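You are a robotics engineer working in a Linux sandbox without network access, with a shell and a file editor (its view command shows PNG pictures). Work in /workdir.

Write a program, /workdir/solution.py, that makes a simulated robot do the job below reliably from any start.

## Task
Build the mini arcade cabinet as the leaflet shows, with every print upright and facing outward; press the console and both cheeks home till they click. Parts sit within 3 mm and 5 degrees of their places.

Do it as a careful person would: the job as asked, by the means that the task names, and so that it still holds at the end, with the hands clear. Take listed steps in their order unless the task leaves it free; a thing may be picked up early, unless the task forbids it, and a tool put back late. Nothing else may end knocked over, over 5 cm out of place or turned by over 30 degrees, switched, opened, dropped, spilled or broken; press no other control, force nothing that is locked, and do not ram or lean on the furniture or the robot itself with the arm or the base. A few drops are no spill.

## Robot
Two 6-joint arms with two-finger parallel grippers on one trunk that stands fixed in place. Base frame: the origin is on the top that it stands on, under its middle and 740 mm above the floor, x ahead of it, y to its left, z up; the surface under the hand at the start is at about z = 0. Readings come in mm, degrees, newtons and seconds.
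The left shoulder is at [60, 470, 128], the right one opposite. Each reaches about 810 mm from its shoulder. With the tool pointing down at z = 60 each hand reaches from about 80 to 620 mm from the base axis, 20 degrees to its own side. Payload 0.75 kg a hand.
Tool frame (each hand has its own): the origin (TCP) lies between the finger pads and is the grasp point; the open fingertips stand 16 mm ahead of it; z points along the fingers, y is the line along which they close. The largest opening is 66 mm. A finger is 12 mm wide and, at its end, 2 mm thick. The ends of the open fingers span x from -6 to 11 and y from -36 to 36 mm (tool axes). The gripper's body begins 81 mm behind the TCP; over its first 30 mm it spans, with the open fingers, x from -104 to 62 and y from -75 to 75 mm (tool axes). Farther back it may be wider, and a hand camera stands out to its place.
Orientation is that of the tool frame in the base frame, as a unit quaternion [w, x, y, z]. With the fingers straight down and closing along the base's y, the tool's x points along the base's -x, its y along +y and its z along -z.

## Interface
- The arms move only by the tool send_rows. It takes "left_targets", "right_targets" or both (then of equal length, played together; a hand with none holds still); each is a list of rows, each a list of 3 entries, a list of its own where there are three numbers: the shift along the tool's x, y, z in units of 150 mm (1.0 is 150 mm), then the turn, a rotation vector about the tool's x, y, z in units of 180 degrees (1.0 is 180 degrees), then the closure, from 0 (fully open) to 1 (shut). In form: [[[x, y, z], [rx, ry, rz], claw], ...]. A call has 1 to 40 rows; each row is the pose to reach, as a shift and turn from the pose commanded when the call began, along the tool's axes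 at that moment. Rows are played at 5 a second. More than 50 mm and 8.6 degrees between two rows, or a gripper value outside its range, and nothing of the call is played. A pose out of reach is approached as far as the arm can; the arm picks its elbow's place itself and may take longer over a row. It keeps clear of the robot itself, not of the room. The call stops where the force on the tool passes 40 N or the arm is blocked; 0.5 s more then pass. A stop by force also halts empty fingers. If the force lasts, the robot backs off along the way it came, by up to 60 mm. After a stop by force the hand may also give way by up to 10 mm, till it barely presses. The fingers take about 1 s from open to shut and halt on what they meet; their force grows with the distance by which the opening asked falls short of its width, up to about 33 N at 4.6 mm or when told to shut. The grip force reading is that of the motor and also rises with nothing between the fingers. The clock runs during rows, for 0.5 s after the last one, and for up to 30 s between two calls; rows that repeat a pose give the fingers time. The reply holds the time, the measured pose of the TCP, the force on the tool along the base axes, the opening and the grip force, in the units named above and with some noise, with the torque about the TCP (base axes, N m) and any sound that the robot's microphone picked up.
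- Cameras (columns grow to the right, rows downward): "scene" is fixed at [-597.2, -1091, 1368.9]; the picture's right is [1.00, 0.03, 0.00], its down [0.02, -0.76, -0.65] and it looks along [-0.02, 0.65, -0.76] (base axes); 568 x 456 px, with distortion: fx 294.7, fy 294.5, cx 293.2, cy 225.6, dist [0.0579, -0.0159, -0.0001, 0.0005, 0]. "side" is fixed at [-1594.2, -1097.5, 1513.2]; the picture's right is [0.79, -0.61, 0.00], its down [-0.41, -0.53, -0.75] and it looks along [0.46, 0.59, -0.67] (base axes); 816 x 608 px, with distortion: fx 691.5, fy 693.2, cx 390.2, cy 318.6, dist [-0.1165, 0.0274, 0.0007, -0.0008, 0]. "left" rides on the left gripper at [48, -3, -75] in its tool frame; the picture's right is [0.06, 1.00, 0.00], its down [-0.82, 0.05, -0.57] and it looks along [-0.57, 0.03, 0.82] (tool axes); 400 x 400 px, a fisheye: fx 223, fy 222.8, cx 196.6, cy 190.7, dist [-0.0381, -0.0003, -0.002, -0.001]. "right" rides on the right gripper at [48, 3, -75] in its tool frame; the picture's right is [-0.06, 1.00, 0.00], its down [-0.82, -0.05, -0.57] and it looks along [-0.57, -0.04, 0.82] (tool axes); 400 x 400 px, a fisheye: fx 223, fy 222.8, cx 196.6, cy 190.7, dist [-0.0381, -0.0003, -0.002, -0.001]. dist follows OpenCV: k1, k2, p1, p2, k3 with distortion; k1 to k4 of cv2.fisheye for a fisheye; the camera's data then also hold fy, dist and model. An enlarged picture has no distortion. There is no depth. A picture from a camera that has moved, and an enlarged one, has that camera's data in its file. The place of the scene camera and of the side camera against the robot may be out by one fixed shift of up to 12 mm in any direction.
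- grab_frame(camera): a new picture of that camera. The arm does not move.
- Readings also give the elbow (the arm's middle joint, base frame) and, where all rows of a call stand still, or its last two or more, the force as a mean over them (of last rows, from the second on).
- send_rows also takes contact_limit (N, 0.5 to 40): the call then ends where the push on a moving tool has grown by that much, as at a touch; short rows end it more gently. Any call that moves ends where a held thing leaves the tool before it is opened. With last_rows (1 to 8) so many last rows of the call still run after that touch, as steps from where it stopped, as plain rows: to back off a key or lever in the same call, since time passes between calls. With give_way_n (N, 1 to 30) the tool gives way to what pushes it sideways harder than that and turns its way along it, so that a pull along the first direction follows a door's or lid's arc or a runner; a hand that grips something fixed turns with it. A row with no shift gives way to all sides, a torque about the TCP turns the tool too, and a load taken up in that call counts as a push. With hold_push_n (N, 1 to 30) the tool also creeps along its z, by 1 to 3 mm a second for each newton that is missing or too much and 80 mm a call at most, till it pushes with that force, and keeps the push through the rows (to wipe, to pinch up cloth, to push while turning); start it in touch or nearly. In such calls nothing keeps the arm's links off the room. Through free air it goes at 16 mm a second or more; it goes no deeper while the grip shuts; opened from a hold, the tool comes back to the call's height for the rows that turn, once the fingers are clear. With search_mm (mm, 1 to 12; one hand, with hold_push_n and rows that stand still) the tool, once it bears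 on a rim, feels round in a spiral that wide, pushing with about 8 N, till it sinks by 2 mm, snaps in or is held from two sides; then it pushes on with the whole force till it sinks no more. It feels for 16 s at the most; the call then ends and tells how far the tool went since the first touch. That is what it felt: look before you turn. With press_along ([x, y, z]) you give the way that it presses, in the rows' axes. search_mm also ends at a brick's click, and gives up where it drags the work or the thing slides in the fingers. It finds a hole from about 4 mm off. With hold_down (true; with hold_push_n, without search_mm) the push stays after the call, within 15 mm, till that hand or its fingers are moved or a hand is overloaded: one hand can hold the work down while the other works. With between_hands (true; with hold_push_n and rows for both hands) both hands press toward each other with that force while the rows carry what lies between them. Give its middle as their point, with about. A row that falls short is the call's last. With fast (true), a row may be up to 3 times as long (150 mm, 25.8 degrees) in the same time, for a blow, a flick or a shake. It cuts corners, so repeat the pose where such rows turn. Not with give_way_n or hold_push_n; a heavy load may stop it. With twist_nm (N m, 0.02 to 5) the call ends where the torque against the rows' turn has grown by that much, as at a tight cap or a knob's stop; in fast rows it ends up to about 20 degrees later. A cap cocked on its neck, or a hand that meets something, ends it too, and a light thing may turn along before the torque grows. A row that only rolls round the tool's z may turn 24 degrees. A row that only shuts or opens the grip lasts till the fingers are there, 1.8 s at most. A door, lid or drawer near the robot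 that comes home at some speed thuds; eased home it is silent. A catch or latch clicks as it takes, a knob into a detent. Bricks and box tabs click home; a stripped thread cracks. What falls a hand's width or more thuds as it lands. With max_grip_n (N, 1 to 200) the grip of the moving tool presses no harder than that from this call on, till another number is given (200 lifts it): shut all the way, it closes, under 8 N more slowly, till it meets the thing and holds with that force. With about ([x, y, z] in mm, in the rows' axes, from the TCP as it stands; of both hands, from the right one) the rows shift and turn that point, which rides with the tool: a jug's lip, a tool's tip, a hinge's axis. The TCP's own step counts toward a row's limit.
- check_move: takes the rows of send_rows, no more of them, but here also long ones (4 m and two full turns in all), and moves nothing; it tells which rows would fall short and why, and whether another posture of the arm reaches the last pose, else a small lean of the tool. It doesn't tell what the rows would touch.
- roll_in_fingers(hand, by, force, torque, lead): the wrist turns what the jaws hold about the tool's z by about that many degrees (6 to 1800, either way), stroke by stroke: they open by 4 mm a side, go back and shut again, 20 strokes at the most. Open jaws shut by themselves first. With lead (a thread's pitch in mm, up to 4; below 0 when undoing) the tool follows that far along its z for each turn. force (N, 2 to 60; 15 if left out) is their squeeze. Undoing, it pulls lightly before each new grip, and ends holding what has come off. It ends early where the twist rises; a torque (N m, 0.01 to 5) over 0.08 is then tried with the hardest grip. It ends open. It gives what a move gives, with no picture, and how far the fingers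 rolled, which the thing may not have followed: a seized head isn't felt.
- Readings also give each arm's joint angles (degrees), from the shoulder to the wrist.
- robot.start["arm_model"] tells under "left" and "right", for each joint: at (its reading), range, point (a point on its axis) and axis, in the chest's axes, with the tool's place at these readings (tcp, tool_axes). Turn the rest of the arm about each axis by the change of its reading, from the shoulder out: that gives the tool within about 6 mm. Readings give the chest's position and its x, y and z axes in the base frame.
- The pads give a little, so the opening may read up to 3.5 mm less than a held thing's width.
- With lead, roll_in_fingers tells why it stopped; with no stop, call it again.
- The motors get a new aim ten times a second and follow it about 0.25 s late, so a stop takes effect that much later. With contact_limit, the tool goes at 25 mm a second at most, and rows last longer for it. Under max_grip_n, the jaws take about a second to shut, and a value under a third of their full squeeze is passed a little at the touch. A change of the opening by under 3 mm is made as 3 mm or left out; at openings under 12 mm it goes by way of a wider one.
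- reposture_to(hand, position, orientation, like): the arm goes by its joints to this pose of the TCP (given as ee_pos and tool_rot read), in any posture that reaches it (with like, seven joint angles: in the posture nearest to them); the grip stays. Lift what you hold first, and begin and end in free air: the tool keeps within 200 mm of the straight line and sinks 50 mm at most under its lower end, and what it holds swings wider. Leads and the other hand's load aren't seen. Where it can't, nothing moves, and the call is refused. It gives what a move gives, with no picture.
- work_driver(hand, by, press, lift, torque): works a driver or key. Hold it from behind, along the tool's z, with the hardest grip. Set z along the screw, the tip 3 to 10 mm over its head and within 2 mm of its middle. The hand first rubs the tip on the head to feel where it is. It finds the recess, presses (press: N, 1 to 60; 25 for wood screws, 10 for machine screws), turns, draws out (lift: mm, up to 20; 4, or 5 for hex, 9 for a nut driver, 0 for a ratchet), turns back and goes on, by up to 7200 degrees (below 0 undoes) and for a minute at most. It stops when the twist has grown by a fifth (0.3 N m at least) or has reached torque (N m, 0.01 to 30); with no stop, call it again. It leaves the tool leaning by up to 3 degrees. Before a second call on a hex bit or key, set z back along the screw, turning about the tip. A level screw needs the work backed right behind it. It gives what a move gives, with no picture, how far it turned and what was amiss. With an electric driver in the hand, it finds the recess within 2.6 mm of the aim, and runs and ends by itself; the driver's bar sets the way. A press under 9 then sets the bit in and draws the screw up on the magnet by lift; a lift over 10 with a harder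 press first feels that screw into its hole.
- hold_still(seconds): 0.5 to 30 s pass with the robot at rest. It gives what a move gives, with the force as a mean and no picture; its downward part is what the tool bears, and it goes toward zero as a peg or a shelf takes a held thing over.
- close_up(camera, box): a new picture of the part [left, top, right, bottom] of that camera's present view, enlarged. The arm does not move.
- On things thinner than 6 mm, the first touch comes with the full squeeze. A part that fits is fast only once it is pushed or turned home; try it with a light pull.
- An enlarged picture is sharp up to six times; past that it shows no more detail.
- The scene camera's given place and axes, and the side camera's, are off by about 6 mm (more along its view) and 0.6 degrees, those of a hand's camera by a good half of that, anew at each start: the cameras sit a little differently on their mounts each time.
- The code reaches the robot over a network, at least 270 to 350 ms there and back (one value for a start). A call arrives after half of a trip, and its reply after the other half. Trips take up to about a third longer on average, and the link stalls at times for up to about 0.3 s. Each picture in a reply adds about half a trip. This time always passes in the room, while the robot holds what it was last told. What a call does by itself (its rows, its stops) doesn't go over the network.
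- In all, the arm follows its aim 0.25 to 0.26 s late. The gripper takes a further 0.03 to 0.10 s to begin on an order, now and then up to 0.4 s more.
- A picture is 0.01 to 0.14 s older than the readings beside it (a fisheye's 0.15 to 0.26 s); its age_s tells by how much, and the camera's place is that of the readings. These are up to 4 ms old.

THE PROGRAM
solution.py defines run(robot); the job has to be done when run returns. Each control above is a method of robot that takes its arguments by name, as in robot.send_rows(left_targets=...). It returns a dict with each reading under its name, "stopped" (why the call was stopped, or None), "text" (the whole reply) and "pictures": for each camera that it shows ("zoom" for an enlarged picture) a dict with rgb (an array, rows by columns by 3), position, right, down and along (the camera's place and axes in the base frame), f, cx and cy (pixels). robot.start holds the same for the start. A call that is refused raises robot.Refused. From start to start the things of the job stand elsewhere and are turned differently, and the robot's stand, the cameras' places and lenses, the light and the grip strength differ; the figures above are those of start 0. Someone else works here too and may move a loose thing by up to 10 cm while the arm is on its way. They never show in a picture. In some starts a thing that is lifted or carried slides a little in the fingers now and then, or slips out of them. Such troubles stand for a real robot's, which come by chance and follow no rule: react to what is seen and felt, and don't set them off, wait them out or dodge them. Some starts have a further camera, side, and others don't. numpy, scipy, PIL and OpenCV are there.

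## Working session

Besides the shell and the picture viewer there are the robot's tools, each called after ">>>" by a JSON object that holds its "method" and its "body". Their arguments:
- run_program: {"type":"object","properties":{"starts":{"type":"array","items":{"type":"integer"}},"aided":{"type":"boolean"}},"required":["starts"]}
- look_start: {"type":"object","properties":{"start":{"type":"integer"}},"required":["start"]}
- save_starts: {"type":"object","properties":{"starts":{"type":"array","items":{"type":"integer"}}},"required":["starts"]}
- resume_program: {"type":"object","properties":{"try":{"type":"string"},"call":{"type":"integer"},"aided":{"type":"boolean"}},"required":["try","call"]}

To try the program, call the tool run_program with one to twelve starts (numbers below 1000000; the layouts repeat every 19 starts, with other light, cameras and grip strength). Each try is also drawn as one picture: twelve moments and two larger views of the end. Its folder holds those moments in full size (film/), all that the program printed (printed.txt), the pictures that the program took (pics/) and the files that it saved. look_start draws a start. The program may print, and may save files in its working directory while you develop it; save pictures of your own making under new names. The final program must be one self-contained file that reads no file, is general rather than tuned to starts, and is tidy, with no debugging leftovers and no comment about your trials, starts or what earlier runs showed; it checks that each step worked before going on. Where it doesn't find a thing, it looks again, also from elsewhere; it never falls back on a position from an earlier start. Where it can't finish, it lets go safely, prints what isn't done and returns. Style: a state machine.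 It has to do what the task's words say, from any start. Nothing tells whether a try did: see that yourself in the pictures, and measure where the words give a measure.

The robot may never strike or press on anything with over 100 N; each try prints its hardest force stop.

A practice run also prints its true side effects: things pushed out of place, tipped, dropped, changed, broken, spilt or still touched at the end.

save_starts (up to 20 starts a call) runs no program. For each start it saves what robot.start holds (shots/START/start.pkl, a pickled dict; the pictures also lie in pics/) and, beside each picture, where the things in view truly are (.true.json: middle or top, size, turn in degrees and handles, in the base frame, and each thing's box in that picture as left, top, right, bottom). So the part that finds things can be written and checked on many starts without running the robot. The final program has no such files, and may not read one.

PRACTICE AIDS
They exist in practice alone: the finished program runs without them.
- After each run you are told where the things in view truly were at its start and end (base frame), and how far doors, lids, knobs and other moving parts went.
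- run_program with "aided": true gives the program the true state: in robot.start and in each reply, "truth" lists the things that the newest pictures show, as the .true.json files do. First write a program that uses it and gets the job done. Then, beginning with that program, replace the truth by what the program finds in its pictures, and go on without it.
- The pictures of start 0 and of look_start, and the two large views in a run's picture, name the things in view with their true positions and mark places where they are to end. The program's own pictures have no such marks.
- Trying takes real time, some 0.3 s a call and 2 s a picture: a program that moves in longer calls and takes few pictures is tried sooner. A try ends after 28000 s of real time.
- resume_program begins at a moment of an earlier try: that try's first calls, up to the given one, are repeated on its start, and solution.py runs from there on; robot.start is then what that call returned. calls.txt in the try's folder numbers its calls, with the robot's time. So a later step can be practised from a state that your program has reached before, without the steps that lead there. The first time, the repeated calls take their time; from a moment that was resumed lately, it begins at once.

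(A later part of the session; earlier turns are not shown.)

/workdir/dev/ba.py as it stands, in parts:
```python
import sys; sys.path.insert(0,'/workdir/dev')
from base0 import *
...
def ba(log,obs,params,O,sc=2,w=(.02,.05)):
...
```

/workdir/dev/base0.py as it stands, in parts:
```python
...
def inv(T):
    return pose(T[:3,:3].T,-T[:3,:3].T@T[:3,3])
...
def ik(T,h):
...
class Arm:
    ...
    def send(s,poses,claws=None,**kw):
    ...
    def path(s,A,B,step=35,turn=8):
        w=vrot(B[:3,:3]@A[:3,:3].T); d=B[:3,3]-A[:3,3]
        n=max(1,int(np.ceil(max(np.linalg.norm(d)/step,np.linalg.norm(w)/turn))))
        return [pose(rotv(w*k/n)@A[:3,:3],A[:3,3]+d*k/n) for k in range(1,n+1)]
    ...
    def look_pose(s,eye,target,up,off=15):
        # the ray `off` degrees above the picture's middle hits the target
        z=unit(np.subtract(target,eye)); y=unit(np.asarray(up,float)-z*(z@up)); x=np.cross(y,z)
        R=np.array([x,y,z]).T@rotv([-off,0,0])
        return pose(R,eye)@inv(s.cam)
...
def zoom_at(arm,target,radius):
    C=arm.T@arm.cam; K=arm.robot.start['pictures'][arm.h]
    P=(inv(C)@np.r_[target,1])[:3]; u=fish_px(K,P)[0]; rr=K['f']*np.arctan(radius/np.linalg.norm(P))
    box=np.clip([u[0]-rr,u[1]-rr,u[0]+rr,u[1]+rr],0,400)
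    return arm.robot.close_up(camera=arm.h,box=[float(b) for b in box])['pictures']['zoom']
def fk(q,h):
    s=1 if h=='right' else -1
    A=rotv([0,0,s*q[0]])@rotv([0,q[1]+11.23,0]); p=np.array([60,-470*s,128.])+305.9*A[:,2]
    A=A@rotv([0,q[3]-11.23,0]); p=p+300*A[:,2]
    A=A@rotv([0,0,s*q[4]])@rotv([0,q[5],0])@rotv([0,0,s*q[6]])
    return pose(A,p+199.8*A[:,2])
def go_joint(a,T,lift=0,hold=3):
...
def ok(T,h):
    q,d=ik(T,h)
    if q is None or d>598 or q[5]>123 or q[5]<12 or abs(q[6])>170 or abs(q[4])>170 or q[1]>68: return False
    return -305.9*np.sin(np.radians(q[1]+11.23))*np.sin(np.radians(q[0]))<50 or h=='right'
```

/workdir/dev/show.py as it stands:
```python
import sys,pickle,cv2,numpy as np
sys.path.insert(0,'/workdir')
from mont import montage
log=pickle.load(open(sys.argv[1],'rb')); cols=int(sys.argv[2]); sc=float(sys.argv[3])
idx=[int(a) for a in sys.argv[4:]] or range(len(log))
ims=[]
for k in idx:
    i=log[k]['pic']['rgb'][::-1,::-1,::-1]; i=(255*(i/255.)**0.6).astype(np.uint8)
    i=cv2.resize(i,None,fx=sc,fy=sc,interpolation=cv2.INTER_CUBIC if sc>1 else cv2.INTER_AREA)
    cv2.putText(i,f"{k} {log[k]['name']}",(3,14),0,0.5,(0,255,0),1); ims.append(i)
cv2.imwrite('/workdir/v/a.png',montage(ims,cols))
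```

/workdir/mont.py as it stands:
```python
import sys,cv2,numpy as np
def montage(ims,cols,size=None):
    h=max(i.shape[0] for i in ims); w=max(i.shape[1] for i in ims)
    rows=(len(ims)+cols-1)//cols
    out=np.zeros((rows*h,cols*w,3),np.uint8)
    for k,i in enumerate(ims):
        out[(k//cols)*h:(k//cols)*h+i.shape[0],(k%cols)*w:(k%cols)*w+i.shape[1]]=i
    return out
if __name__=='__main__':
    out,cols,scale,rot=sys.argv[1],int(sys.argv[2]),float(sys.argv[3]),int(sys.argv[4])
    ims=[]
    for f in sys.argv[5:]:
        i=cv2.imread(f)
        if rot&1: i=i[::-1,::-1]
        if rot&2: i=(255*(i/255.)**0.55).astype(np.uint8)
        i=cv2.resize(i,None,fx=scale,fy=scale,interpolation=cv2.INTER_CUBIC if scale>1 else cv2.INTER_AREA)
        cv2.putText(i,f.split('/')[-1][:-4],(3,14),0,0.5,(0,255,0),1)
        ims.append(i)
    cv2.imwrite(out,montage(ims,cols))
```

```bash
cd /workdir; mkdir -p src; cat > src/a_geometry.py <<'E'
import cv2
import numpy as np
from scipy.spatial import ConvexHull
from scipy.spatial.transform import Rotation

# --------------------------------------------------------------------------
# Geometry. Lengths are in mm, angles in degrees, poses are 4 x 4 matrices.
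# --------------------------------------------------------------------------

RAD = np.pi / 180
UP = np.array([0.0, 0.0, 1.0])


def unit(v):
    v = np.asarray(v, float)
    return v / (np.linalg.norm(v, axis=-1, keepdims=True) + 1e-12)


def turn(vector):
    """The rotation matrix of a rotation vector."""
    return cv2.Rodrigues(np.asarray(vector, float) * RAD)[0]


def turn_vector(matrix):
    return Rotation.from_matrix(matrix).as_rotvec(degrees=True)


def pose(rotation=None, place=(0, 0, 0)):
    out = np.eye(4)
    if rotation is not None:
        out[:3, :3] = rotation
    out[:3, 3] = place
    return out


def shift(x=0.0, y=0.0, z=0.0):
    return pose(None, (x, y, z))


def flat_pose(x, y, z, yaw):
    return pose(turn([0, 0, yaw]), (x, y, z))


def inverse(frame):
    return pose(frame[:3, :3].T, -frame[:3, :3].T @ frame[:3, 3])


def carry(frame, points):
    return np.asarray(points, float) @ frame[:3, :3].T + frame[:3, 3]


def twist_pose(twist):
    """The pose of a twist: a shift followed by a rotation vector."""
    return pose(turn(twist[3:6]), twist[:3])


def pose_twist(frame):
    return np.r_[frame[:3, 3], turn_vector(frame[:3, :3])]


def adjoint(frame):
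    """Turns a small twist of a frame into the same motion as a twist of its parent."""
    rotation, place = frame[:3, :3], frame[:3, 3]
    out = np.zeros((6, 6))
    out[:3, :3] = out[3:, 3:] = rotation
    out[:3, 3:] = np.cross(place, rotation.T).T * RAD
    return out


def yaw_of(frame):
    return np.arctan2(frame[1, 0], frame[0, 0]) / RAD


def tilt_of(frame):
    return np.arccos(np.clip(frame[2, 2], -1, 1)) / RAD


def wrap(angle):
    return (angle + 180) % 360 - 180


def apart(a, b):
    """The distance and the angle between two poses."""
    twist = pose_twist(inverse(a) @ b)
    return np.linalg.norm(twist[:3]), np.linalg.norm(twist[3:])


def between(a, b, share):
    spin = turn_vector(b[:3, :3] @ a[:3, :3].T)
    return pose(turn(spin * share) @ a[:3, :3], a[:3, 3] + share * (b[:3, 3] - a[:3, 3]))


E
cat > src/b_shapes.py <<'E'
# --------------------------------------------------------------------------
# Shapes of the parts: unions of coloured convex solids. A part's frame lies
# under its middle; x points to the cabinet's right, y to its back, z up.
# --------------------------------------------------------------------------

BLACK, GREY, WHITE = (68, 68, 70), (135, 133, 137), (330, 330, 320)
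YELLOW, BLUE, RED = (270, 215, 35), (70, 145, 230), (215, 45, 45)
TABLE, STEEL = (172, 176, 182), (55, 55, 55)
INK = 0.04


class Shape:
    """Knows its outline points and where rays meet it."""

    def __init__(self, solids, spacing=2.0):
        self.solids = []
        points, ways = [], []
        for corners, colour, *plain in solids:
            corners = np.asarray(corners, float)
            hull = ConvexHull(corners)
            _, first = np.unique(hull.equations.round(5) + 0.0, axis=0, return_index=True)
            self.solids.append((hull.equations[first], np.array(colour, float)))
            for a, b in [] if plain else self._creases(hull):
                count = max(1, int(np.linalg.norm(b - a) / spacing))
                points += [a + (b - a) * (k + 0.5) / count for k in range(count)]
                ways += [unit(b - a)] * count
        corners = np.vstack([solid[0] for solid in solids])
        self.corners = corners[ConvexHull(corners).vertices]
        self.low, self.high = corners.min(0), corners.max(0)
        self.middle = (self.low + self.high) / 2
        self.bounds = np.c_[np.r_[np.eye(3), -np.eye(3)], np.r_[-self.high, self.low]]
        self.points, self.ways = self._outline(np.reshape(points, (-1, 3)), np.reshape(ways, (-1, 3)))

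    @staticmethod
    def _creases(hull):
        for face, neighbours in enumerate(hull.neighbors):
            for k, other in enumerate(neighbours):
                if face < other and hull.equations[face, :3] @ hull.equations[other, :3] < 0.98:
                    a, b = hull.points[np.delete(hull.simplices[face], k)]
                    if np.linalg.norm(b - a) > 1:
                        yield a, b

    def _outline(self, points, ways):
        """Drops doubles, buried points and those on a seam within one plain face."""
        _, first = np.unique(((points + 0.013) * 4).round(), axis=0, return_index=True)
        points, ways = points[np.sort(first)], ways[np.sort(first)]
        u = unit(np.cross(ways, [0.53, 0.31, 0.79]))
        v = np.cross(ways, u)
        angles = np.arange(16) * np.pi / 8
        ring = points[:, None] + 0.015 * (u[:, None] * np.cos(angles)[:, None] + v[:, None] * np.sin(angles)[:, None])
        paint = np.zeros(ring.shape[:2])
        for planes, colour in self.solids:
            paint[(ring @ planes[:, :3].T + planes[:, 3] < 0).all(2)] = colour.sum()
        filled = (paint > 0).sum(1)
        seam = (filled == 8) & (paint.sum(1) == 8 * paint.max(1, initial=0))
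        keep = (filled < 16) & ~seam
        return points[keep], ways[keep]

    @staticmethod
    def _enter(planes, origin, rays):
        slope = planes[:, :3] @ rays.T
        slope[slope == 0] = 1e-12
        reach = -(planes[:, :3] @ origin + planes[:, 3])[:, None] / slope
        entries = np.where(slope < 0, reach, -np.inf)
        near, far = entries.max(0), np.where(slope > 0, reach, np.inf).min(0)
        return (near < far) & (far > 0), near, entries

    def cast(self, frame, rays, depth, colours, up):
        """Enters into depth and colours where this shape is the nearest thing on a camera's rays."""
        origin, rays, up = inverse(frame)[:3, 3], rays @ frame[:3, :3], up @ frame[:3, :3]
        chosen = np.flatnonzero(self._enter(self.bounds, origin, rays)[0])
        rays = rays[chosen]
        for planes, colour in self.solids if len(chosen) else []:
            hit, near, entries = self._enter(planes, origin, rays)
            hit &= (near < depth[chosen]) & (near > 0)
            depth[chosen[hit]] = near[hit]
            facing = (planes[:, :3] @ up)[entries[:, hit].argmax(0)]
            colours[chosen[hit]] = colour * np.interp(facing, [-1, 0, 1], [0.35, 0.5, 1])[:, None]


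def box(x0, x1, y0, y1, z0, z1):
    return [(x, y, z) for x in (x0, x1) for y in (y0, y1) for z in (z0, z1)]


def circle(radius, count, a=0.0, b=0.0):
    angles = np.arange(count) * 2 * np.pi / count
    return list(zip(a + radius * np.sin(angles), b + radius * np.cos(angles)))


def well(x, y, half_x, half_y, wall, z0, z1, colour, lead=0.0):
    """Four walls round an opening whose mouth is widened by a lead-in."""
    section = [(0, z0), (0, z1 - 2 * lead), (lead, z1), (wall, z1), (wall, z0)]
    signs = [(-1, -1), (1, -1), (1, 1), (-1, 1), (-1, -1)]
    return [([(x + a * (half_x + out), y + b * (half_y + out), z) for a, b in signs[k:k + 2] for out, z in section],
             colour) for k in range(4)]


def plinth_shape(bx=65.8, by=61.8, zb=9.8, dx=38.6, dy0=-55.6, dy1=55.6, zd=19.7, wy=24.3, wa=26.4, wb=8.2, ww=2.2,
                 wz=26.0, wl=1.0, sx=45.0, sa=3.3, sb=36.3, sw=3.0, sz=19.7, sl=1.4, px=24.0, py=-19.6, pr=3.6, pt=2.4, pz=27.0):
    solids = [(box(-bx, bx, -by, by, 0, zb), BLACK), (box(-dx, dx, dy0, dy1, zb, zd), BLACK)]
    solids += well(0, wy, wa, wb, ww, zd, wz, BLACK, wl)
    for side in (-1, 1):
        solids += well(side * sx, 0, sa, sb, sw, zb, sz, BLACK, sl)
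        solids.append(([(x, y, z) for r, z in ((pr, zd), (pr, pz), (pt, 30)) for x, y in circle(r, 12, side * px, py)],
                       BLACK))
    solids.append((box(-18, 18, 3.5, 10, zd, zd + INK), (150, 130, 55), "plain"))
    return Shape(solids)


def battery_shape(x=26.0, y=8.0, z=34.0):
    return Shape([(box(-x, x, -y, y, 0, z), BLUE)], 1.2)


def console_shape(w=41.0, d=22.0, zf=40.6, zb=51.8, hx=-21.0, hy=0.5, hr=9.0, b0=10.0, db=10.5, r0=-6.0, r1=6.0, br=3.4,
                  l0=21.4, l1=29.6):
    def top(y):
        return zf + (zb - zf) * (y + d) / (2 * d)

    side = [(-d, 0), (d, 0), (d, zb), (-d, zf)]
    solids = [([(x, y, z) for x in xs for y, z in side], colour) for xs, colour in (((-w, 0), YELLOW), ((0, w), BLACK))]
    solids.append(([(x, y, top(y) + h) for x, y in circle(hr, 6, hx, hy) for h in (-1, INK)], BLACK))
    solids.append((box(-32, -8, -d - INK, 1 - d, l0, l1), (300, 300, 300)))
    for a in (b0, b0 + db, b0 + 2 * db):
        for b in (r0, r1):
            dome = [(x, y, top(y) + h) for r, h in ((br, 0), (2, 2)) for x, y in circle(r, 8, a, b)]
            solids.append((dome, RED, "plain"))
    ball = [(x, y, 58.4 + h) for r, h in ((2, -13), (4.8, -2), (4.8, 2), (2, 4.6)) for x, y in circle(r, 8, -21, -3)]
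    solids.append((ball, RED, "plain"))
    return Shape(solids, 1.5)


def cheek_shape(side, t=3.0, y0=-50.0, y1=46.0, yt=-5.8, z1=136.0, y2=2.2, z2=126.4, y3=-7.8, z3=68.2, z4=56.2, z0=10.0,
                tab=36.0, hy=20.1, hz=71.8, hr=25.0, g0=9.1, g1=40.0, gz=61.0, gw=2.4, go=4.8, rh=4.0):
    """The left (-1) cheek is yellow, the right (1) one black. The frame lies under the middle of the tab."""
    colour, badge = (BLACK, YELLOW) if side > 0 else (YELLOW, BLACK)

    def slab(outline, x0=-t, x1=t):
        return [(side * x, y, z) for x in (x0, x1) for y, z in outline]

    solids = [(slab(outline), colour) for outline in (
        [(-tab, 0), (tab, 0), (tab, z0), (-tab, z0)],
        [(y0, z0), (y1, z0), (y1, z3), (y3, z3), (y0, z4)],
        [(y3, z3), (y1, z3), (y1, z2), (y2, z2)],
        [(y2, z2), (y1, z2), (y1, 150), (yt, 150), (yt, z1)])]
    for groove, foot in ((g0, gz), (g1, z0)):
        for way in (-1, 1):
            rail = [(gw, foot), (go, foot), (go, 146), (gw, 146)]
            mouth = [(gw, 146), (go, 146), (5.4, 150), (3.9, 150)]
            solids += [(slab([(groove + way * y, z) for y, z in piece], -t - rh, -t), colour) for piece in (rail, mouth)]
    solids.append((slab(circle(hr, 6, hy, hz), t - 1, t + INK), badge))
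    return Shape(solids)


def service_shape(w=41.5, t=2.0, h=138.0, lx=20.7, l0=36.7, l1=59.5, vx=22.4, v0=80.0, dv=6.0, vw=1.0):
    solids = [(box(-w, w, -t, t, 0, h), WHITE), (box(-lx, lx, 1, t + INK, l0, l1), (330, 270, 35))]
    solids += [(box(-vx, vx, 1, t + INK, v0 + dv * k - vw, v0 + dv * k + vw), BLACK) for k in range(7)]
    return Shape(solids)


def screen_shape(w=41.5, t=2.0, h=88.0, lx=35.0, l0=12.0, l1=72.0):
    return Shape([(box(-w, w, -t, t, 0, h), (150, 150, 153)), (box(-lx, lx, -t - INK, -1, l0, l1), (45, 45, 45))], 1.5)


def roof_shape(x=51.0, y=29.0, h=22.9, sx=51.3, sy=29.3, sz=9.0, lx=48.2, l0=1.8, l1=20.6):
    solids = [(box(-x, x, -y, y, sz, h), BLACK), (box(-lx, lx, -sy - INK, 1 - sy, l0, l1), WHITE)]
    return Shape(solids + well(0, 0, sx - 2, sy - 2, 2, 0, sz, BLACK), 1.5)


def board(x=85.0, y=110.0, rim=2.5):
    return [(box(-x, x, -y, y, 0, 5), GREY)] + well(0, 0, x - rim, y - rim, rim, 5, 11, GREY)


def tray_shape(x=85.0, y=110.0, rim=2.5, hy=4.0, a=27.0, b=9.0, w=2.5, z=10.0):
    return Shape(board(x, y, rim) + well(0, hy, a, b, w, 5, z, GREY), 4)


def rack_shape(x=85.0, y=110.0, rim=2.5, cx=42.0, cy=45.0, a=3.8, b=36.8, w=2.5, z=14.5, pa=42.3, pb=2.8):
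    solids = board(x, y, rim)
    for side in (-1, 1):
        solids += well(side * cx, cy, a, b, w, 5, z, GREY) + well(0, -50 + side * 22, pa, pb, w, 5, 19, GREY)
    return Shape(solids, 4)


def finger_shape(side, tx=4.8, th=1.4, lean=7.0, xk=-31.4, xg=16.6, tg=19.0, tk=19.0):
    """A finger of the shut gripper, in the tool's frame."""
    def rim(x, z, thick):
        inner = lean * (16 - z) / 70
        return [(x, side * inner, z), (x, side * (inner + thick), z)]

    tip = rim(-tx, 16, th) + rim(tx, 16, th)
    waist = rim(-tx + (xk + tx) * 50.7 / 66.5, -34.7, tk) + rim(xg, -34.7, tg)
    root = rim(xk, -50.5, 20) + rim(-28, -60, 19) + rim(24, -42, 20) + rim(27, -50, 20) + rim(22, -59, 19)
    return Shape([(tip + waist, STEEL), (waist + root, STEEL, "plain"),
                  (box(-24, 18, side * 7, side * 26, -81, -58), STEEL, "plain")], 1.0)


E
cat > src/c_vision.py <<'E'
# --------------------------------------------------------------------------
# Fitting shapes to the edges in a picture.
# --------------------------------------------------------------------------


class Picture:
    """A picture with its lens. Points are given in the camera's frame."""

    def __init__(self, data):
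        self.rgb = np.asarray(data["rgb"], np.float32)
        self.smooth = cv2.GaussianBlur(self.rgb, (0, 0), 0.6)
        self.size = np.array(self.rgb.shape[1::-1])
        self.focal = np.array([data["f"], data.get("fy", data["f"])])
        self.centre = np.array([data["cx"], data["cy"]])
        self.fisheye = np.asarray(data["dist"]) if data.get("model") == "fisheye" else None
        u, _, vt = np.linalg.svd(np.array([data["right"], data["down"], data["along"]], float).T)
        self.stated = pose(u @ vt, data["position"])

    def project(self, points):
        if self.fisheye is None:
            return self.centre + self.focal * points[..., :2] / np.maximum(points[..., 2:], 1e-3)
        radius = np.linalg.norm(points[..., :2], axis=-1, keepdims=True) + 1e-9
        angle = np.minimum(np.arctan2(radius, points[..., 2:]), 1.5)
        bent = angle * (1 + sum(k * angle ** (2 * n + 2) for n, k in enumerate(self.fisheye)))
        return self.centre + self.focal * bent * points[..., :2] / radius

    def shows(self, points, margin=3):
        pixels = self.project(points)
        inside = ((pixels > margin) & (pixels < self.size - 1 - margin)).all(-1)
        return inside & (unit(points)[..., 2] > (0.1 if self.fisheye is None else 0.53))

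    def sample(self, pixels):
        pixels = np.asarray(pixels, np.float32)
        return cv2.remap(self.smooth, pixels[..., 0], pixels[..., 1], cv2.INTER_LINEAR, borderMode=cv2.BORDER_REPLICATE)


def trace(scene, rays, up):
    """Depth and colour along rays into a scene of (shape, pose) pairs; NaN colours where nothing is met."""
    depth, colours = np.full(len(rays), np.inf), np.full((len(rays), 3), np.nan)
    for shape, frame in scene:
        shape.cast(frame, rays, depth, colours, up)
    return depth, colours


def tone(colours):
    return np.log(colours + 14)


class Edges:
    """The visible outline points of one shape and the picture's edges across each of them."""

    STEP = 0.5

    def __init__(self, picture, scene, index, up, most=700):
        shape, frame = scene[index]
        self.picture = picture
        chosen = np.flatnonzero(picture.shows(carry(frame, shape.points)))
        points = carry(frame, shape.points[chosen])
        seen = trace(scene, unit(points), up)[0] > np.linalg.norm(points, axis=1) - 0.4
        chosen = chosen[seen]
        chosen = chosen[np.linspace(0, len(chosen) - 1, min(len(chosen), 2 * most)).astype(int)]
        points, ways = carry(frame, shape.points[chosen]), shape.ways[chosen] @ frame[:3, :3].T
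        pixels = picture.project(points)
        along = unit(picture.project(points + 0.05 * ways) - pixels)
        sideways = np.cross(unit(points), ways)
        clear = np.linalg.norm(sideways, axis=1) > 0.12
        sideways = unit(sideways)
        across = (picture.project(points + 0.05 * sideways) - pixels) / 0.05
        across -= along * (across * along).sum(1, keepdims=True)
        scale = np.linalg.norm(across, axis=1) + 1e-9

        offsets = np.array([-2.4, -0.5, 0.5, 2.4])[:, None, None]
        rays = unit(points + offsets * sideways / scale[:, None]).reshape(-1, 3)
        depth, colours = trace(scene, rays, up)
        depth, tones = np.minimum(depth, 1e4).reshape(4, -1), tone(colours).reshape(4, -1, 3)
        guess = np.where(np.isnan(tones), tone(np.array(TABLE, float)), tones)
        shadow = 0.1 * np.clip((depth[1] - depth[2]) / 5, -1, 1) * (abs(depth[1] - depth[2]) > 3)
        step = guess[2] - guess[1] + shadow[:, None]
        open_side = np.isnan(tones[1:3, :, 0])
        contrast = np.maximum(np.linalg.norm(step, axis=1), 0.4 * (open_side[0] != open_side[1]))
        clutter = np.linalg.norm(guess[0] - guess[1], axis=1) + np.linalg.norm(guess[3] - guess[2], axis=1)
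        keep = np.flatnonzero(clear & (contrast > 0.12) & (clutter < 0.9 * contrast))
        keep = keep[np.linspace(0, len(keep) - 1, min(len(keep), most)).astype(int)]

        self.count = len(keep)
        self.chosen = chosen[keep]
        self.pixels, self.along, self.across, self.scale = pixels[keep], along[keep], unit(across[keep]), scale[keep]
        self.step, self.sides = step[keep], tones[1:3, keep]
        self.weight = np.clip(contrast[keep] / 0.6, 0.25, 1) * np.where(clutter[keep] > 0.2, 0.4, 1)
        normal = sideways[keep] @ frame[:3, :3]
        self.rows = self.scale[:, None] * np.c_[normal, np.cross(shape.points[self.chosen], normal) * RAD]

    def search(self, reach):
        """Lists, for each offset across a point, the nearest matching edge and its strength."""
        half = int(reach / self.STEP) + 1
        offsets = np.arange(-half - 4, half + 5) * self.STEP
        line = self.pixels[:, None] + offsets[:, None] * self.across[:, None]
        profile = sum(self.picture.sample(line + k * self.along[:, None]) for k in (-1.3, 0, 1.3)) / 3
        before, after = tone(profile[:, :-8]), tone(profile[:, 8:])
        wanted = np.broadcast_to(self.step[:, None], before.shape)
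        wanted = np.where(np.isnan(self.sides[0])[:, None], self.sides[1][:, None] - before, wanted)
        wanted = np.where(np.isnan(self.sides[1])[:, None], after - self.sides[0][:, None], wanted)
        size = np.linalg.norm(wanted, axis=2) + 1e-6
        found = after - before
        agreement = (found * wanted).sum(2) / size
        likeness = np.clip(agreement / (np.linalg.norm(found, axis=2) + 1e-6), 0, 1)
        strength = np.clip(agreement / np.clip(0.55 * size, 0.14, 0.8), 0, 1) * np.minimum(1, 1.3 * likeness)
        slope = ((profile[:, 6:-2] - profile[:, 2:-6]) * wanted).sum(2) / size
        left, mid, right = slope[:, :-2], slope[:, 1:-1], slope[:, 2:]
        strength = strength[:, 1:-1]
        highest = cv2.dilate(slope.astype(np.float32), np.ones((1, 9), np.uint8))[:, 1:-1]
        peak = (mid > left) & (mid >= right) & (strength > 0.3) & (mid > 0.7 * highest) & (mid > 2)
        self.offsets = offsets[5:-5]
        place = self.offsets + self.STEP * 0.5 * (left - right) / np.minimum(left - 2 * mid + right, -1e-6)
        columns = np.arange(peak.shape[1])
        last = np.maximum.accumulate(np.where(peak, columns, -9999), 1)
        following = np.minimum.accumulate(np.where(peak, columns, 9999)[:, ::-1], 1)[:, ::-1]
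        nearest = np.clip(np.where(columns - last < following - columns, last, following), 0, len(columns) - 1)
        self.place = np.take_along_axis(np.where(peak, place, 1e3), nearest, 1)
        self.strength = np.take_along_axis(np.where(peak, strength, 0), nearest, 1) * self.weight[:, None]

    def match(self, twists, width):
        """For each twist of the shape: where each point's edge is, and how much it counts."""
        moved = twists @ self.rows.T
        columns = np.clip(((moved - self.offsets[0]) / self.STEP).round().astype(int), 0, len(self.offsets) - 1)
        points = np.arange(self.count)
        place = self.place[points, columns]
        return place, self.strength[points, columns] / (1 + ((place - moved) / width) ** 2) ** 2

    def align(self, mean, spread, reach, rng):
        """The likeliest twist under a Gaussian prior, what the edges tell of it, and the share that match."""
        self.search(reach)
        prior = np.linalg.inv(spread)
        noise = 14 * (0.3 ** 2 + (0.13 * self.scale) ** 2)
        tight = 1.0 + 0.25 * np.median(self.scale)
        twists = mean[None]

        def merit(width):
            away = twists - mean
            return self.match(twists, width)[1].sum(1) / self.weight.sum() - 0.004 * (away @ prior * away).sum(1)

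        widths = [2 * tight, 1.5 * tight, tight, tight]
        if reach > 5:
            draws = rng.standard_normal((900, 6)) * rng.uniform(0.3, 1.4, (900, 1))
            twists = np.r_[twists, mean + draws @ np.linalg.cholesky(spread).T]
            twists = twists[np.r_[0, np.argsort(-merit(max(reach / 5, 2 * tight)))[:30]]]
            widths = [max(reach / k, 2 * tight) for k in (3, 4, 6, 9)] + widths
        pairs = (self.rows[:, :, None] * self.rows[:, None]).reshape(-1, 36)
        for width in widths:
            place, weight = self.match(twists, width)
            weight = weight / noise * min(1, 2 * tight / width) ** 2
            told = (weight @ pairs).reshape(-1, 6, 6)
            pull = (weight * place) @ self.rows
            twists = np.linalg.solve(told + prior, (pull + prior @ mean)[..., None])[..., 0]
        best = merit(1.5 * tight).argmax()
        share = self.match(twists[best][None], 1.5 * tight)[1].sum() / self.weight.sum()
        return twists[best], told[best], pull[best], share


def fit_scene(picture, scene, spread, up, least=0.3):
    """Moves the first shapes of a scene onto the picture's edges.

    spread is the joint covariance of their twists. Returns their poses, the information that the
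    picture holds on their twists, and for each the share of its outline that was found (None if
    too little of it is in view).
    """
    rng = np.random.default_rng(0)
    count = len(spread) // 6
    starts, scene = [frame for _, frame in scene[:count]], list(scene)
    unsettled = np.full(count, np.inf)
    for _ in range(5):
        mean = np.concatenate([pose_twist(inverse(scene[k][1]) @ starts[k]) for k in range(count)])
        left, information, shares = spread.copy(), np.zeros_like(spread), [None] * count
        for k in range(count):
            own = slice(6 * k, 6 * k + 6)
            edges = Edges(picture, scene, k, up)
            if edges.count < 12:
                unsettled[k] = 0
                continue
            doubt = np.sqrt(np.percentile((edges.rows @ left[own, own] * edges.rows).sum(1), 90))
            offset = np.percentile(abs(edges.rows @ mean[own]), 90)
            reach = np.clip(min(3 * doubt + offset + 2, 3 + unsettled[k]), 4, 45)
            twist, told, pull, shares[k] = edges.align(mean[own], left[own, own], reach, rng)
            unsettled[k] = np.percentile(abs(edges.rows @ twist), 90)
            if shares[k] < least and unsettled[k] < 6:
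                continue
            information[own, own] = told * (shares[k] >= least)
            gain = left[:, own] @ np.linalg.inv(np.eye(6) + told @ left[own, own])
            change = gain @ (pull - told @ mean[own])
            if shares[k] >= least:
                mean, left = mean + change, left - gain @ told @ left[own]
                left = (left + left.T) / 2
            for j in range(count):
                part = slice(6 * j, 6 * j + 6)
                if j == k or np.isinf(unsettled[j]):
                    move = twist if j == k else mean[part].copy()
                    scene[j] = (scene[j][0], scene[j][1] @ twist_pose(move))
                    mean[part] -= move
        if unsettled.max() < 1.0:
            break
    frames = [scene[k][1] @ twist_pose(mean[6 * k:6 * k + 6]) for k in range(count)]
    return frames, information, shares


E
sed -i 's/        twists = mean\[None\]/        twists = np.array([np.zeros(6), mean])/' src/c_vision.py
cat > dev/vis.py <<'E'
import sys,pickle,time
sys.path.insert(0,'/workdir')
from mont import montage
for f in ('a_geometry','b_shapes','c_vision'): exec(compile(open(f'/workdir/src/{f}.py').read(),f,'exec'))
np.set_printoptions(suppress=True,precision=2,linewidth=170)
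def draw(pic,scene,n,up,sc=1.5,label=''):
    im=(255*(pic.rgb[...,::-1]/255)**0.6).astype(np.uint8); im=cv2.resize(im,None,fx=sc,fy=sc,interpolation=cv2.INTER_CUBIC if sc>1 else cv2.INTER_AREA)
    for k in range(n):
        e=Edges(pic,scene,k,up)
        if e.count<1: continue
        e.search(4); pl,w=e.match(np.zeros((1,6)),2)
        for p,a in zip(e.pixels,w[0]/e.weight):
            q=((p+.5)*sc-.5).round().astype(int); im[q[1]:q[1]+1+(sc>1.2),q[0]:q[0]+1+(sc>1.2)]=(0,255,0) if a>.3 else (0,0,255)
    im=im[::-1,::-1].copy(); cv2.putText(im,label,(3,14),0,0.45,(255,0,255),1)
    return im
def cam_spread(frames,st=5,sr=2.5,own=(.5,.3)):
    H=np.vstack([adjoint(inverse(F)) for F in frames])
    return H@np.diag([st**2]*3+[sr**2]*3)@H.T+np.diag(([own[0]**2]*3+[own[1]**2]*3)*len(frames))
E
cat > /tmp/a.py <<'E'
exec(open('/workdir/dev/vis.py').read())
t=time.time()
S=dict(plinth=plinth_shape(),battery=battery_shape(),console=console_shape(),yellow=cheek_shape(-1),black=cheek_shape(1),service=service_shape(),screen=screen_shape(),roof=roof_shape(),tray=tray_shape(),rack=rack_shape())
F=[finger_shape(-1),finger_shape(1)]
print(time.time()-t,{k:len(v.points) for k,v in S.items()})
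RK=flat_pose(200,200,0,-90); TR=flat_pose(200,-260,0,-90)
W=dict(plinth=flat_pose(236,5,0,18),rack=RK,tray=TR,battery=TR@shift(0,4,5),console=TR@shift(0,72,5),roof=TR@shift(0,-66,5),yellow=RK@shift(-42,45,5),black=RK@shift(42,45,5),service=RK@shift(0,-28,5),screen=RK@shift(0,-72,5))
log=dict(enumerate(pickle.load(open('runs/003_start5/survey1.pkl','rb')))); log.update({100+k:v for k,v in enumerate(pickle.load(open('runs/004_start5/survey2.pkl','rb')))})
ims=[]
for k,names in [(0,['plinth']),(6,['plinth']),(11,['console','battery']),(113,['roof','battery','tray']),(112,['black','service','yellow','screen','rack']),(27,['yellow','service','black','screen','rack'])]:
    pic=Picture(log[k]['pic']); C=inverse(pic.stated); up=C[:3,2]
    scene=[(S[n],C@W[n]) for n in names+[m for m in S if m not in names]]+[(F[j],C@log[k]['T']@shift(0,33*(2*j-1),4)) for j in (0,1)]
    t=time.time()
    fr,info,sh=fit_scene(pic,scene,cam_spread([f for _,f in scene[:len(names)]]),up)
    print(k,round(time.time()-t,2),np.array(sh),pose_twist(C@W[names[0]]@inverse(fr[0])))
    for j,f in enumerate(fr): scene[j]=(scene[j][0],f)
    ims.append(draw(pic,scene,len(names),up,1.4))
cv2.imwrite('v/a.png',montage(ims,3))
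E
python3 /tmp/a.py
```

```text
0.274249792098999 {'plinth': 2360, 'battery': 336, 'console': 654, 'yellow': 1541, 'black': 1541, 'service': 832, 'screen': 632, 'roof': 1364, 'tray': 928, 'rack': 1552}
0 0.16 [0.9] [-2.86  0.53 -0.23 -1.37  0.09  2.23]
6 0.14 [0.74] [-1.18  4.76 -1.14 -0.59 -1.63  3.19]
11 0.1 [0.92 0.83] [-4.33 -0.29 -2.51  1.49 -0.75  2.37]
113 0.12 [0.97 0.88 0.6 ] [-3.43  0.9  -2.33  1.81 -1.57  2.02]
112 0.18 [0.87 0.84 0.85 0.95 0.71] [-2.36  3.68 -0.79 -1.37 -2.    2.08]
27 0.27 [0.86 0.79 0.85 0.98 0.72] [ 3.58 -0.33 -8.98  1.8  -1.42  3.23]
```

View /workdir/v/a.png

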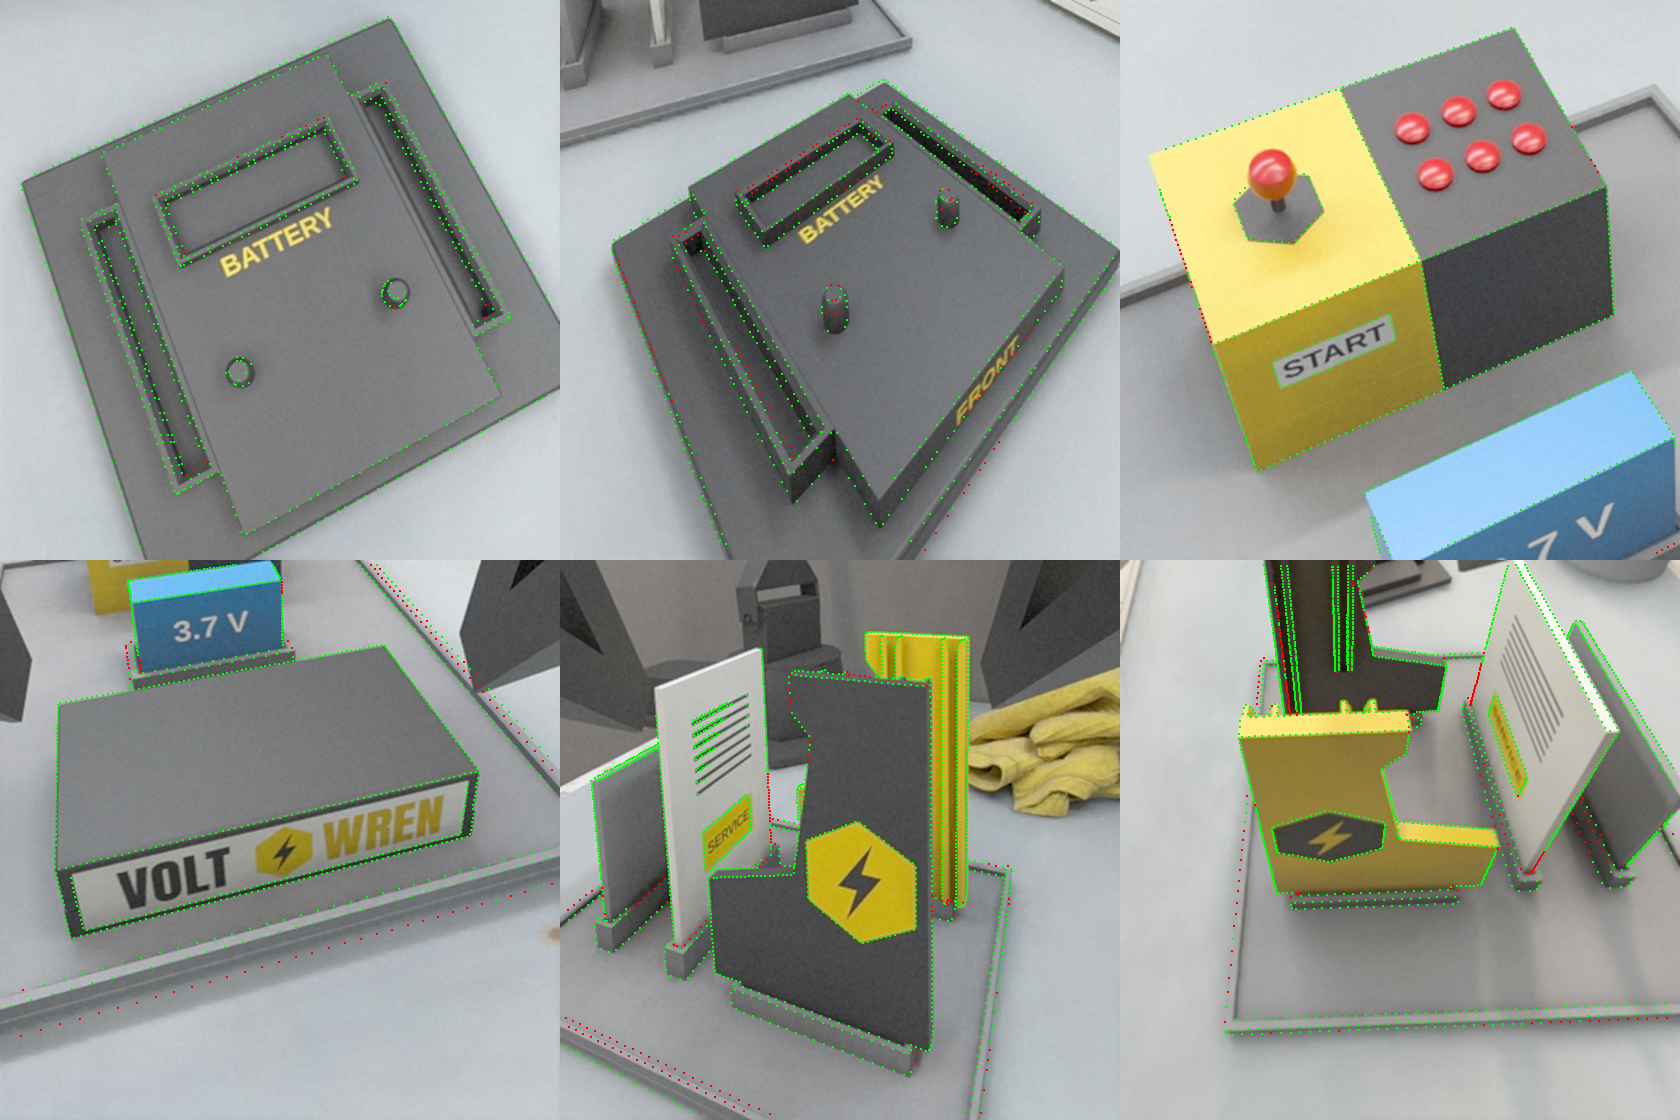

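```bash
cd /workdir
cat > dev/e3.py <<'E'
def run(robot):
    np.set_printoptions(suppress=True,precision=2,linewidth=150)
    L=Arm(robot,'left'); R=Arm(robot,'right'); log=[]; moves=[]
    D=np.diag([-1.,1,-1]); rng=np.random.default_rng(int(robot.start['left_ee_pos'][0]))
    tr={t['name']:t for t in robot.start['truth']}
    def shot(a,name,p):
        r=a.last
        log.append(dict(name=name,hand=a.h,pic=p,T=a.T,cmd=a.cmd.copy(),q=r[a.h+'_joint angles'],r={k:v for k,v in r.items() if k!='pictures'}))
    pts=np.array([[0,36,16],[0,-36,16],[0,80,-80],[0,-80,-80],[-110,30,-95],[-110,-30,-95],[65,0,-70],[0,0,-200],[-110,0,-150]],float)
    def free(T):
        P=pts@T[:3,:3].T+T[:3,3]; rk=tr['panel rack']['centre']
        return P[:,2].min()>95 and np.hypot(P[:,0],P[:,1]).min()>80 and (P[:,0]-0.5*P[:,2]).max()<340 and not((P[:,1]>rk[1]-130)&(P[:,2]<185)).any()
    def path_ok(a,T):
        q0,_=ik(a.cmd,a.h); q1,_=ik(T,a.h)
        return all(free(P:=fk(q0+(q1-q0)*t,a.h)) and ok(P,a.h) for t in np.linspace(0.05,1,20))
    go_joint(L,pose(D,(380,400,280)))
    for a,other in((R,'cabinet parts tray'),(L,'panel rack')):
        for i in range(26):
            name='cabinet plinth' if i<17 else other
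            t=np.array(tr[name]['centre']); t[2]={'panel rack':80}.get(name,20)
            for k in range(3000):
                d=unit(rng.normal(size=3)*[1,1,.3]+[0,0,1.6]); eye=t+d*rng.uniform(150,340)
                T=a.look_pose(eye,t,rng.normal(size=3),rng.uniform(18,32))
                if ok(T,a.h) and T[2,2]<-.6 and abs(ik(T,a.h)[0][6]-ik(a.cmd,a.h)[0][6])<110 and free(T) and path_ok(a,T): break
            else: continue
            go_joint(a,T,hold=2); shot(a,name,zoom_at(a,t,80 if i<17 else 105))
            if i in (3,10): shot(a,'own',robot.close_up(camera=a.h,box=[85,90,315,260])['pictures']['zoom'])
            if i in (5,12):
                for d in ([6,0,0],[-6,0,0],[0,6,0],[0,-6,0]):
                    B=T.copy(); B[:3,3]+=d; a.send([B]*2); shot(a,name,zoom_at(a,t,80))
        if a is R: go_joint(R,pose(D,(330,-380,250)))
    pickle.dump(log,open('calib.pkl','wb'))
E
cat dev/base0.py dev/e3.py > solution.py
```

```text
(no output)
```

>>> {"method": "run_program", "body": {"starts": [5,15,17], "aided": true}}

```text
start 5: the program ran to its end; ended at 194 s after 126 calls; force stops 0; side effects: none; picture: runs/005_start5/film.png
truly, at the start (base frame, mm): cabinet plinth middle [236.0, 5.0, 15.0], turned 18.0 degrees; battery pack middle [204.0, -260.0, 22.0], turned -90.0 degrees; service panel middle [172.0, 200.0, 74.0], turned -90.0 degrees; screen panel middle [128.0, 200.0, 49.0], turned -90.0 degrees; marquee roof middle [134.0, -260.0, 17.0], turned -90.0 degrees; control console middle [272.0, -260.0, 37.0], turned -90.0 degrees; yellow side cheek middle [243.0, 240.0, 80.0], turned -90.0 degrees; black side cheek middle [243.0, 160.0, 80.0], turned -90.0 degrees; mini cabinet leaflet middle [537.0, -47.0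, 133.0], turned -82.0 degrees; panel rack middle [200.0, 200.0, 10.0], turned -90.0 degrees; yellow t-shirt middle [349.0, 467.0, 32.0], its own corners (two of the hem, then the upper outer ends) [[344.0, 546.0, 1.0], [353.0, 474.0, 1.0], [251.0, 418.0, 1.0], [426.0, 522.0, 1.0]], the middle of its top edge [327.0, 383.0, 5.0], 20% lying open; cabinet parts tray middle [200.0, -260.0, 6.0], turned -90.0 degrees; yellow filament spool middle [630.0, 501.0, 90.0], turned -105.0 degrees; black filament spool middle [630.0, 505.0, 30.0], turned -65.0 degrees
truly, at the end (base frame, mm): cabinet plinth middle [236.0, 5.0, 15.0], turned 18.0 degrees; battery pack middle [204.0, -260.0, 22.0], turned -90.0 degrees; service panel middle [172.0, 200.0, 74.0], turned -90.0 degrees; screen panel middle [128.0, 200.0, 49.0], turned -90.0 degrees; marquee roof middle [134.0, -260.0, 17.0], turned -90.0 degrees; control console middle [272.0, -260.0, 37.0], turned -90.0 degrees; yellow side cheek middle [243.0, 240.0, 80.0], turned -90.0 degrees; black side cheek middle [243.0, 160.0, 80.0], turned -90.0 degrees; cabinet parts tray middle [200.0, -260.0, 6.0], turned -90.0 degrees; panel rack middle [200.0, 200.0, 10.0], turned -90.0 degrees; mug middle [640.0, -580.0, 48.0], turned -50.0 degrees; mini cabinet leaflet middle [537.0, -47.0, 133.0], turned -82.0 degrees

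start 15: the program ran to its end; ended at 221 s after 142 calls; force stops 0; side effects: none; picture: runs/005_start15/film.png
truly, at the start (base frame, mm): cabinet plinth middle [174.0, 9.0, 15.0], turned -40.0 degrees; battery pack middle [204.0, -210.0, 22.0], turned -90.0 degrees; service panel middle [172.0, 250.0, 74.0], turned -90.0 degrees; screen panel middle [128.0, 250.0, 49.0], turned -90.0 degrees; marquee roof middle [134.0, -210.0, 17.0], turned -90.0 degrees; control console middle [272.0, -210.0, 37.0], turned -90.0 degrees; yellow side cheek middle [243.0, 290.0, 80.0], turned -90.0 degrees; black side cheek middle [243.0, 210.0, 80.0], turned -90.0 degrees; mini cabinet leaflet middle [549.0, 15.0, 133.0], turned -102.0 degrees; cabinet parts tray middle [200.0, -210.0, 6.0], turned -90.0 degrees; yellow t-shirt middle [349.0, 517.0, 32.0], its own corners (two of the hem, then the upper outer ends) [[345.0, 596.0, 1.0], [353.0, 524.0, 1.0], [251.0, 468.0, 1.0], [426.0, 572.0, 1.0]], the middle of its top edge [327.0, 433.0, 5.0], 20% lying open; panel rack middle [200.0, 250.0, 10.0], turned -90.0 degrees; yellow filament spool middle [630.0, 551.0, 90.0], turned -105.0 degrees
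truly, at the end (base frame, mm): cabinet plinth middle [174.0, 9.0, 15.0], turned -40.0 degrees; battery pack middle [204.0, -210.0, 22.0], turned -90.0 degrees; service panel middle [172.0, 250.0, 74.0], turned -90.0 degrees; screen panel middle [128.0, 250.0, 49.0], turned -90.0 degrees; marquee roof middle [134.0, -210.0, 17.0], turned -90.0 degrees; control console middle [272.0, -210.0, 37.0], turned -90.0 degrees; yellow side cheek middle [243.0, 290.0, 80.0], turned -90.0 degrees; black side cheek middle [243.0, 210.0, 80.0], turned -90.0 degrees; panel rack middle [200.0, 250.0, 10.0], turned -90.0 degrees; yellow t-shirt middle [349.0, 517.0, 32.0], its own corners (two of the hem, then the upper outer ends) [[345.0, 596.0, 1.0], [353.0, 524.0, 1.0], [251.0, 468.0, 1.0], [426.0, 572.0, 1.0]], the middle of its top edge [327.0, 433.0, 5.0], 20% lying open; cabinet parts tray middle [200.0, -210.0, 6.0], turned -90.0 degrees; mug middle [640.0, -530.0, 48.0], turned -50.0 degrees

start 17: the program ran to its end; ended at 205 s after 142 calls; force stops 0; side effects: none; picture: runs/005_start17/film.png
truly, at the start (base frame, mm): cabinet plinth middle [261.0, -31.0, 15.0], turned 109.0 degrees; battery pack middle [203.0, -266.0, 22.0], turned -90.0 degrees; service panel middle [172.0, 200.0, 74.0], turned -90.0 degrees; screen panel middle [128.0, 200.0, 49.0], turned -90.0 degrees; marquee roof middle [133.0, -266.0, 17.0], turned -90.0 degrees; control console middle [281.0, -286.0, 37.0], turned 93.0 degrees; yellow side cheek middle [243.0, 240.0, 80.0], turned -90.0 degrees; black side cheek middle [243.0, 160.0, 80.0], turned -90.0 degrees; mini cabinet leaflet middle [503.0, -17.0, 133.0], turned -99.0 degrees; panel rack middle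 [200.0, 200.0, 10.0], turned -90.0 degrees; cabinet parts tray middle [199.0, -266.0, 6.0], turned -90.0 degrees; yellow t-shirt middle [349.0, 467.0, 32.0], its own corners (two of the hem, then the upper outer ends) [[345.0, 546.0, 1.0], [353.0, 474.0, 1.0], [251.0, 418.0, 1.0], [426.0, 522.0, 1.0]], the middle of its top edge [327.0, 383.0, 5.0], 20% lying open; yellow filament spool middle [630.0, 501.0, 90.0], turned -105.0 degrees
truly, at the end (base frame, mm): cabinet plinth middle [261.0, -31.0, 15.0], turned 109.0 degrees; battery pack middle [203.0, -266.0, 22.0], turned -90.0 degrees; service panel middle [172.0, 200.0, 74.0], turned -90.0 degrees; screen panel middle [128.0, 200.0, 49.0], turned -90.0 degrees; marquee roof middle [133.0, -266.0, 17.0], turned -90.0 degrees; control console middle [281.0, -286.0, 37.0], turned 93.0 degrees; yellow side cheek middle [243.0, 240.0, 80.0], turned -90.0 degrees; black side cheek middle [243.0, 160.0, 80.0], turned -90.0 degrees; panel rack middle [200.0, 200.0, 10.0], turned -90.0 degrees; cabinet parts tray middle [199.0, -266.0, 6.0], turned -90.0 degrees; yellow t-shirt middle [349.0, 467.0, 32.0], its own corners (two of the hem, then the upper outer ends) [[345.0, 546.0, 1.0], [353.0, 474.0, 1.0], [251.0, 418.0, 1.0], [426.0, 522.0, 1.0]], the middle of its top edge [327.0, 383.0, 5.0], 20% lying open; mini cabinet leaflet middle [503.0, -17.0, 133.0], turned -99.0 degrees; mug middle [640.0, -580.0, 48.0], turned -50.0 degrees
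```

```bash
cd /workdir; ls -l runs/*/calib.pkl
```

```text
-rw-r--r-- 1 agent agent 34886240 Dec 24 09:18 runs/005_start15/calib.pkl
-rw-r--r-- 1 agent agent 34886974 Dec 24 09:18 runs/005_start17/calib.pkl
-rw-r--r-- 1 agent agent 31007955 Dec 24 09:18 runs/005_start5/calib.pkl
```

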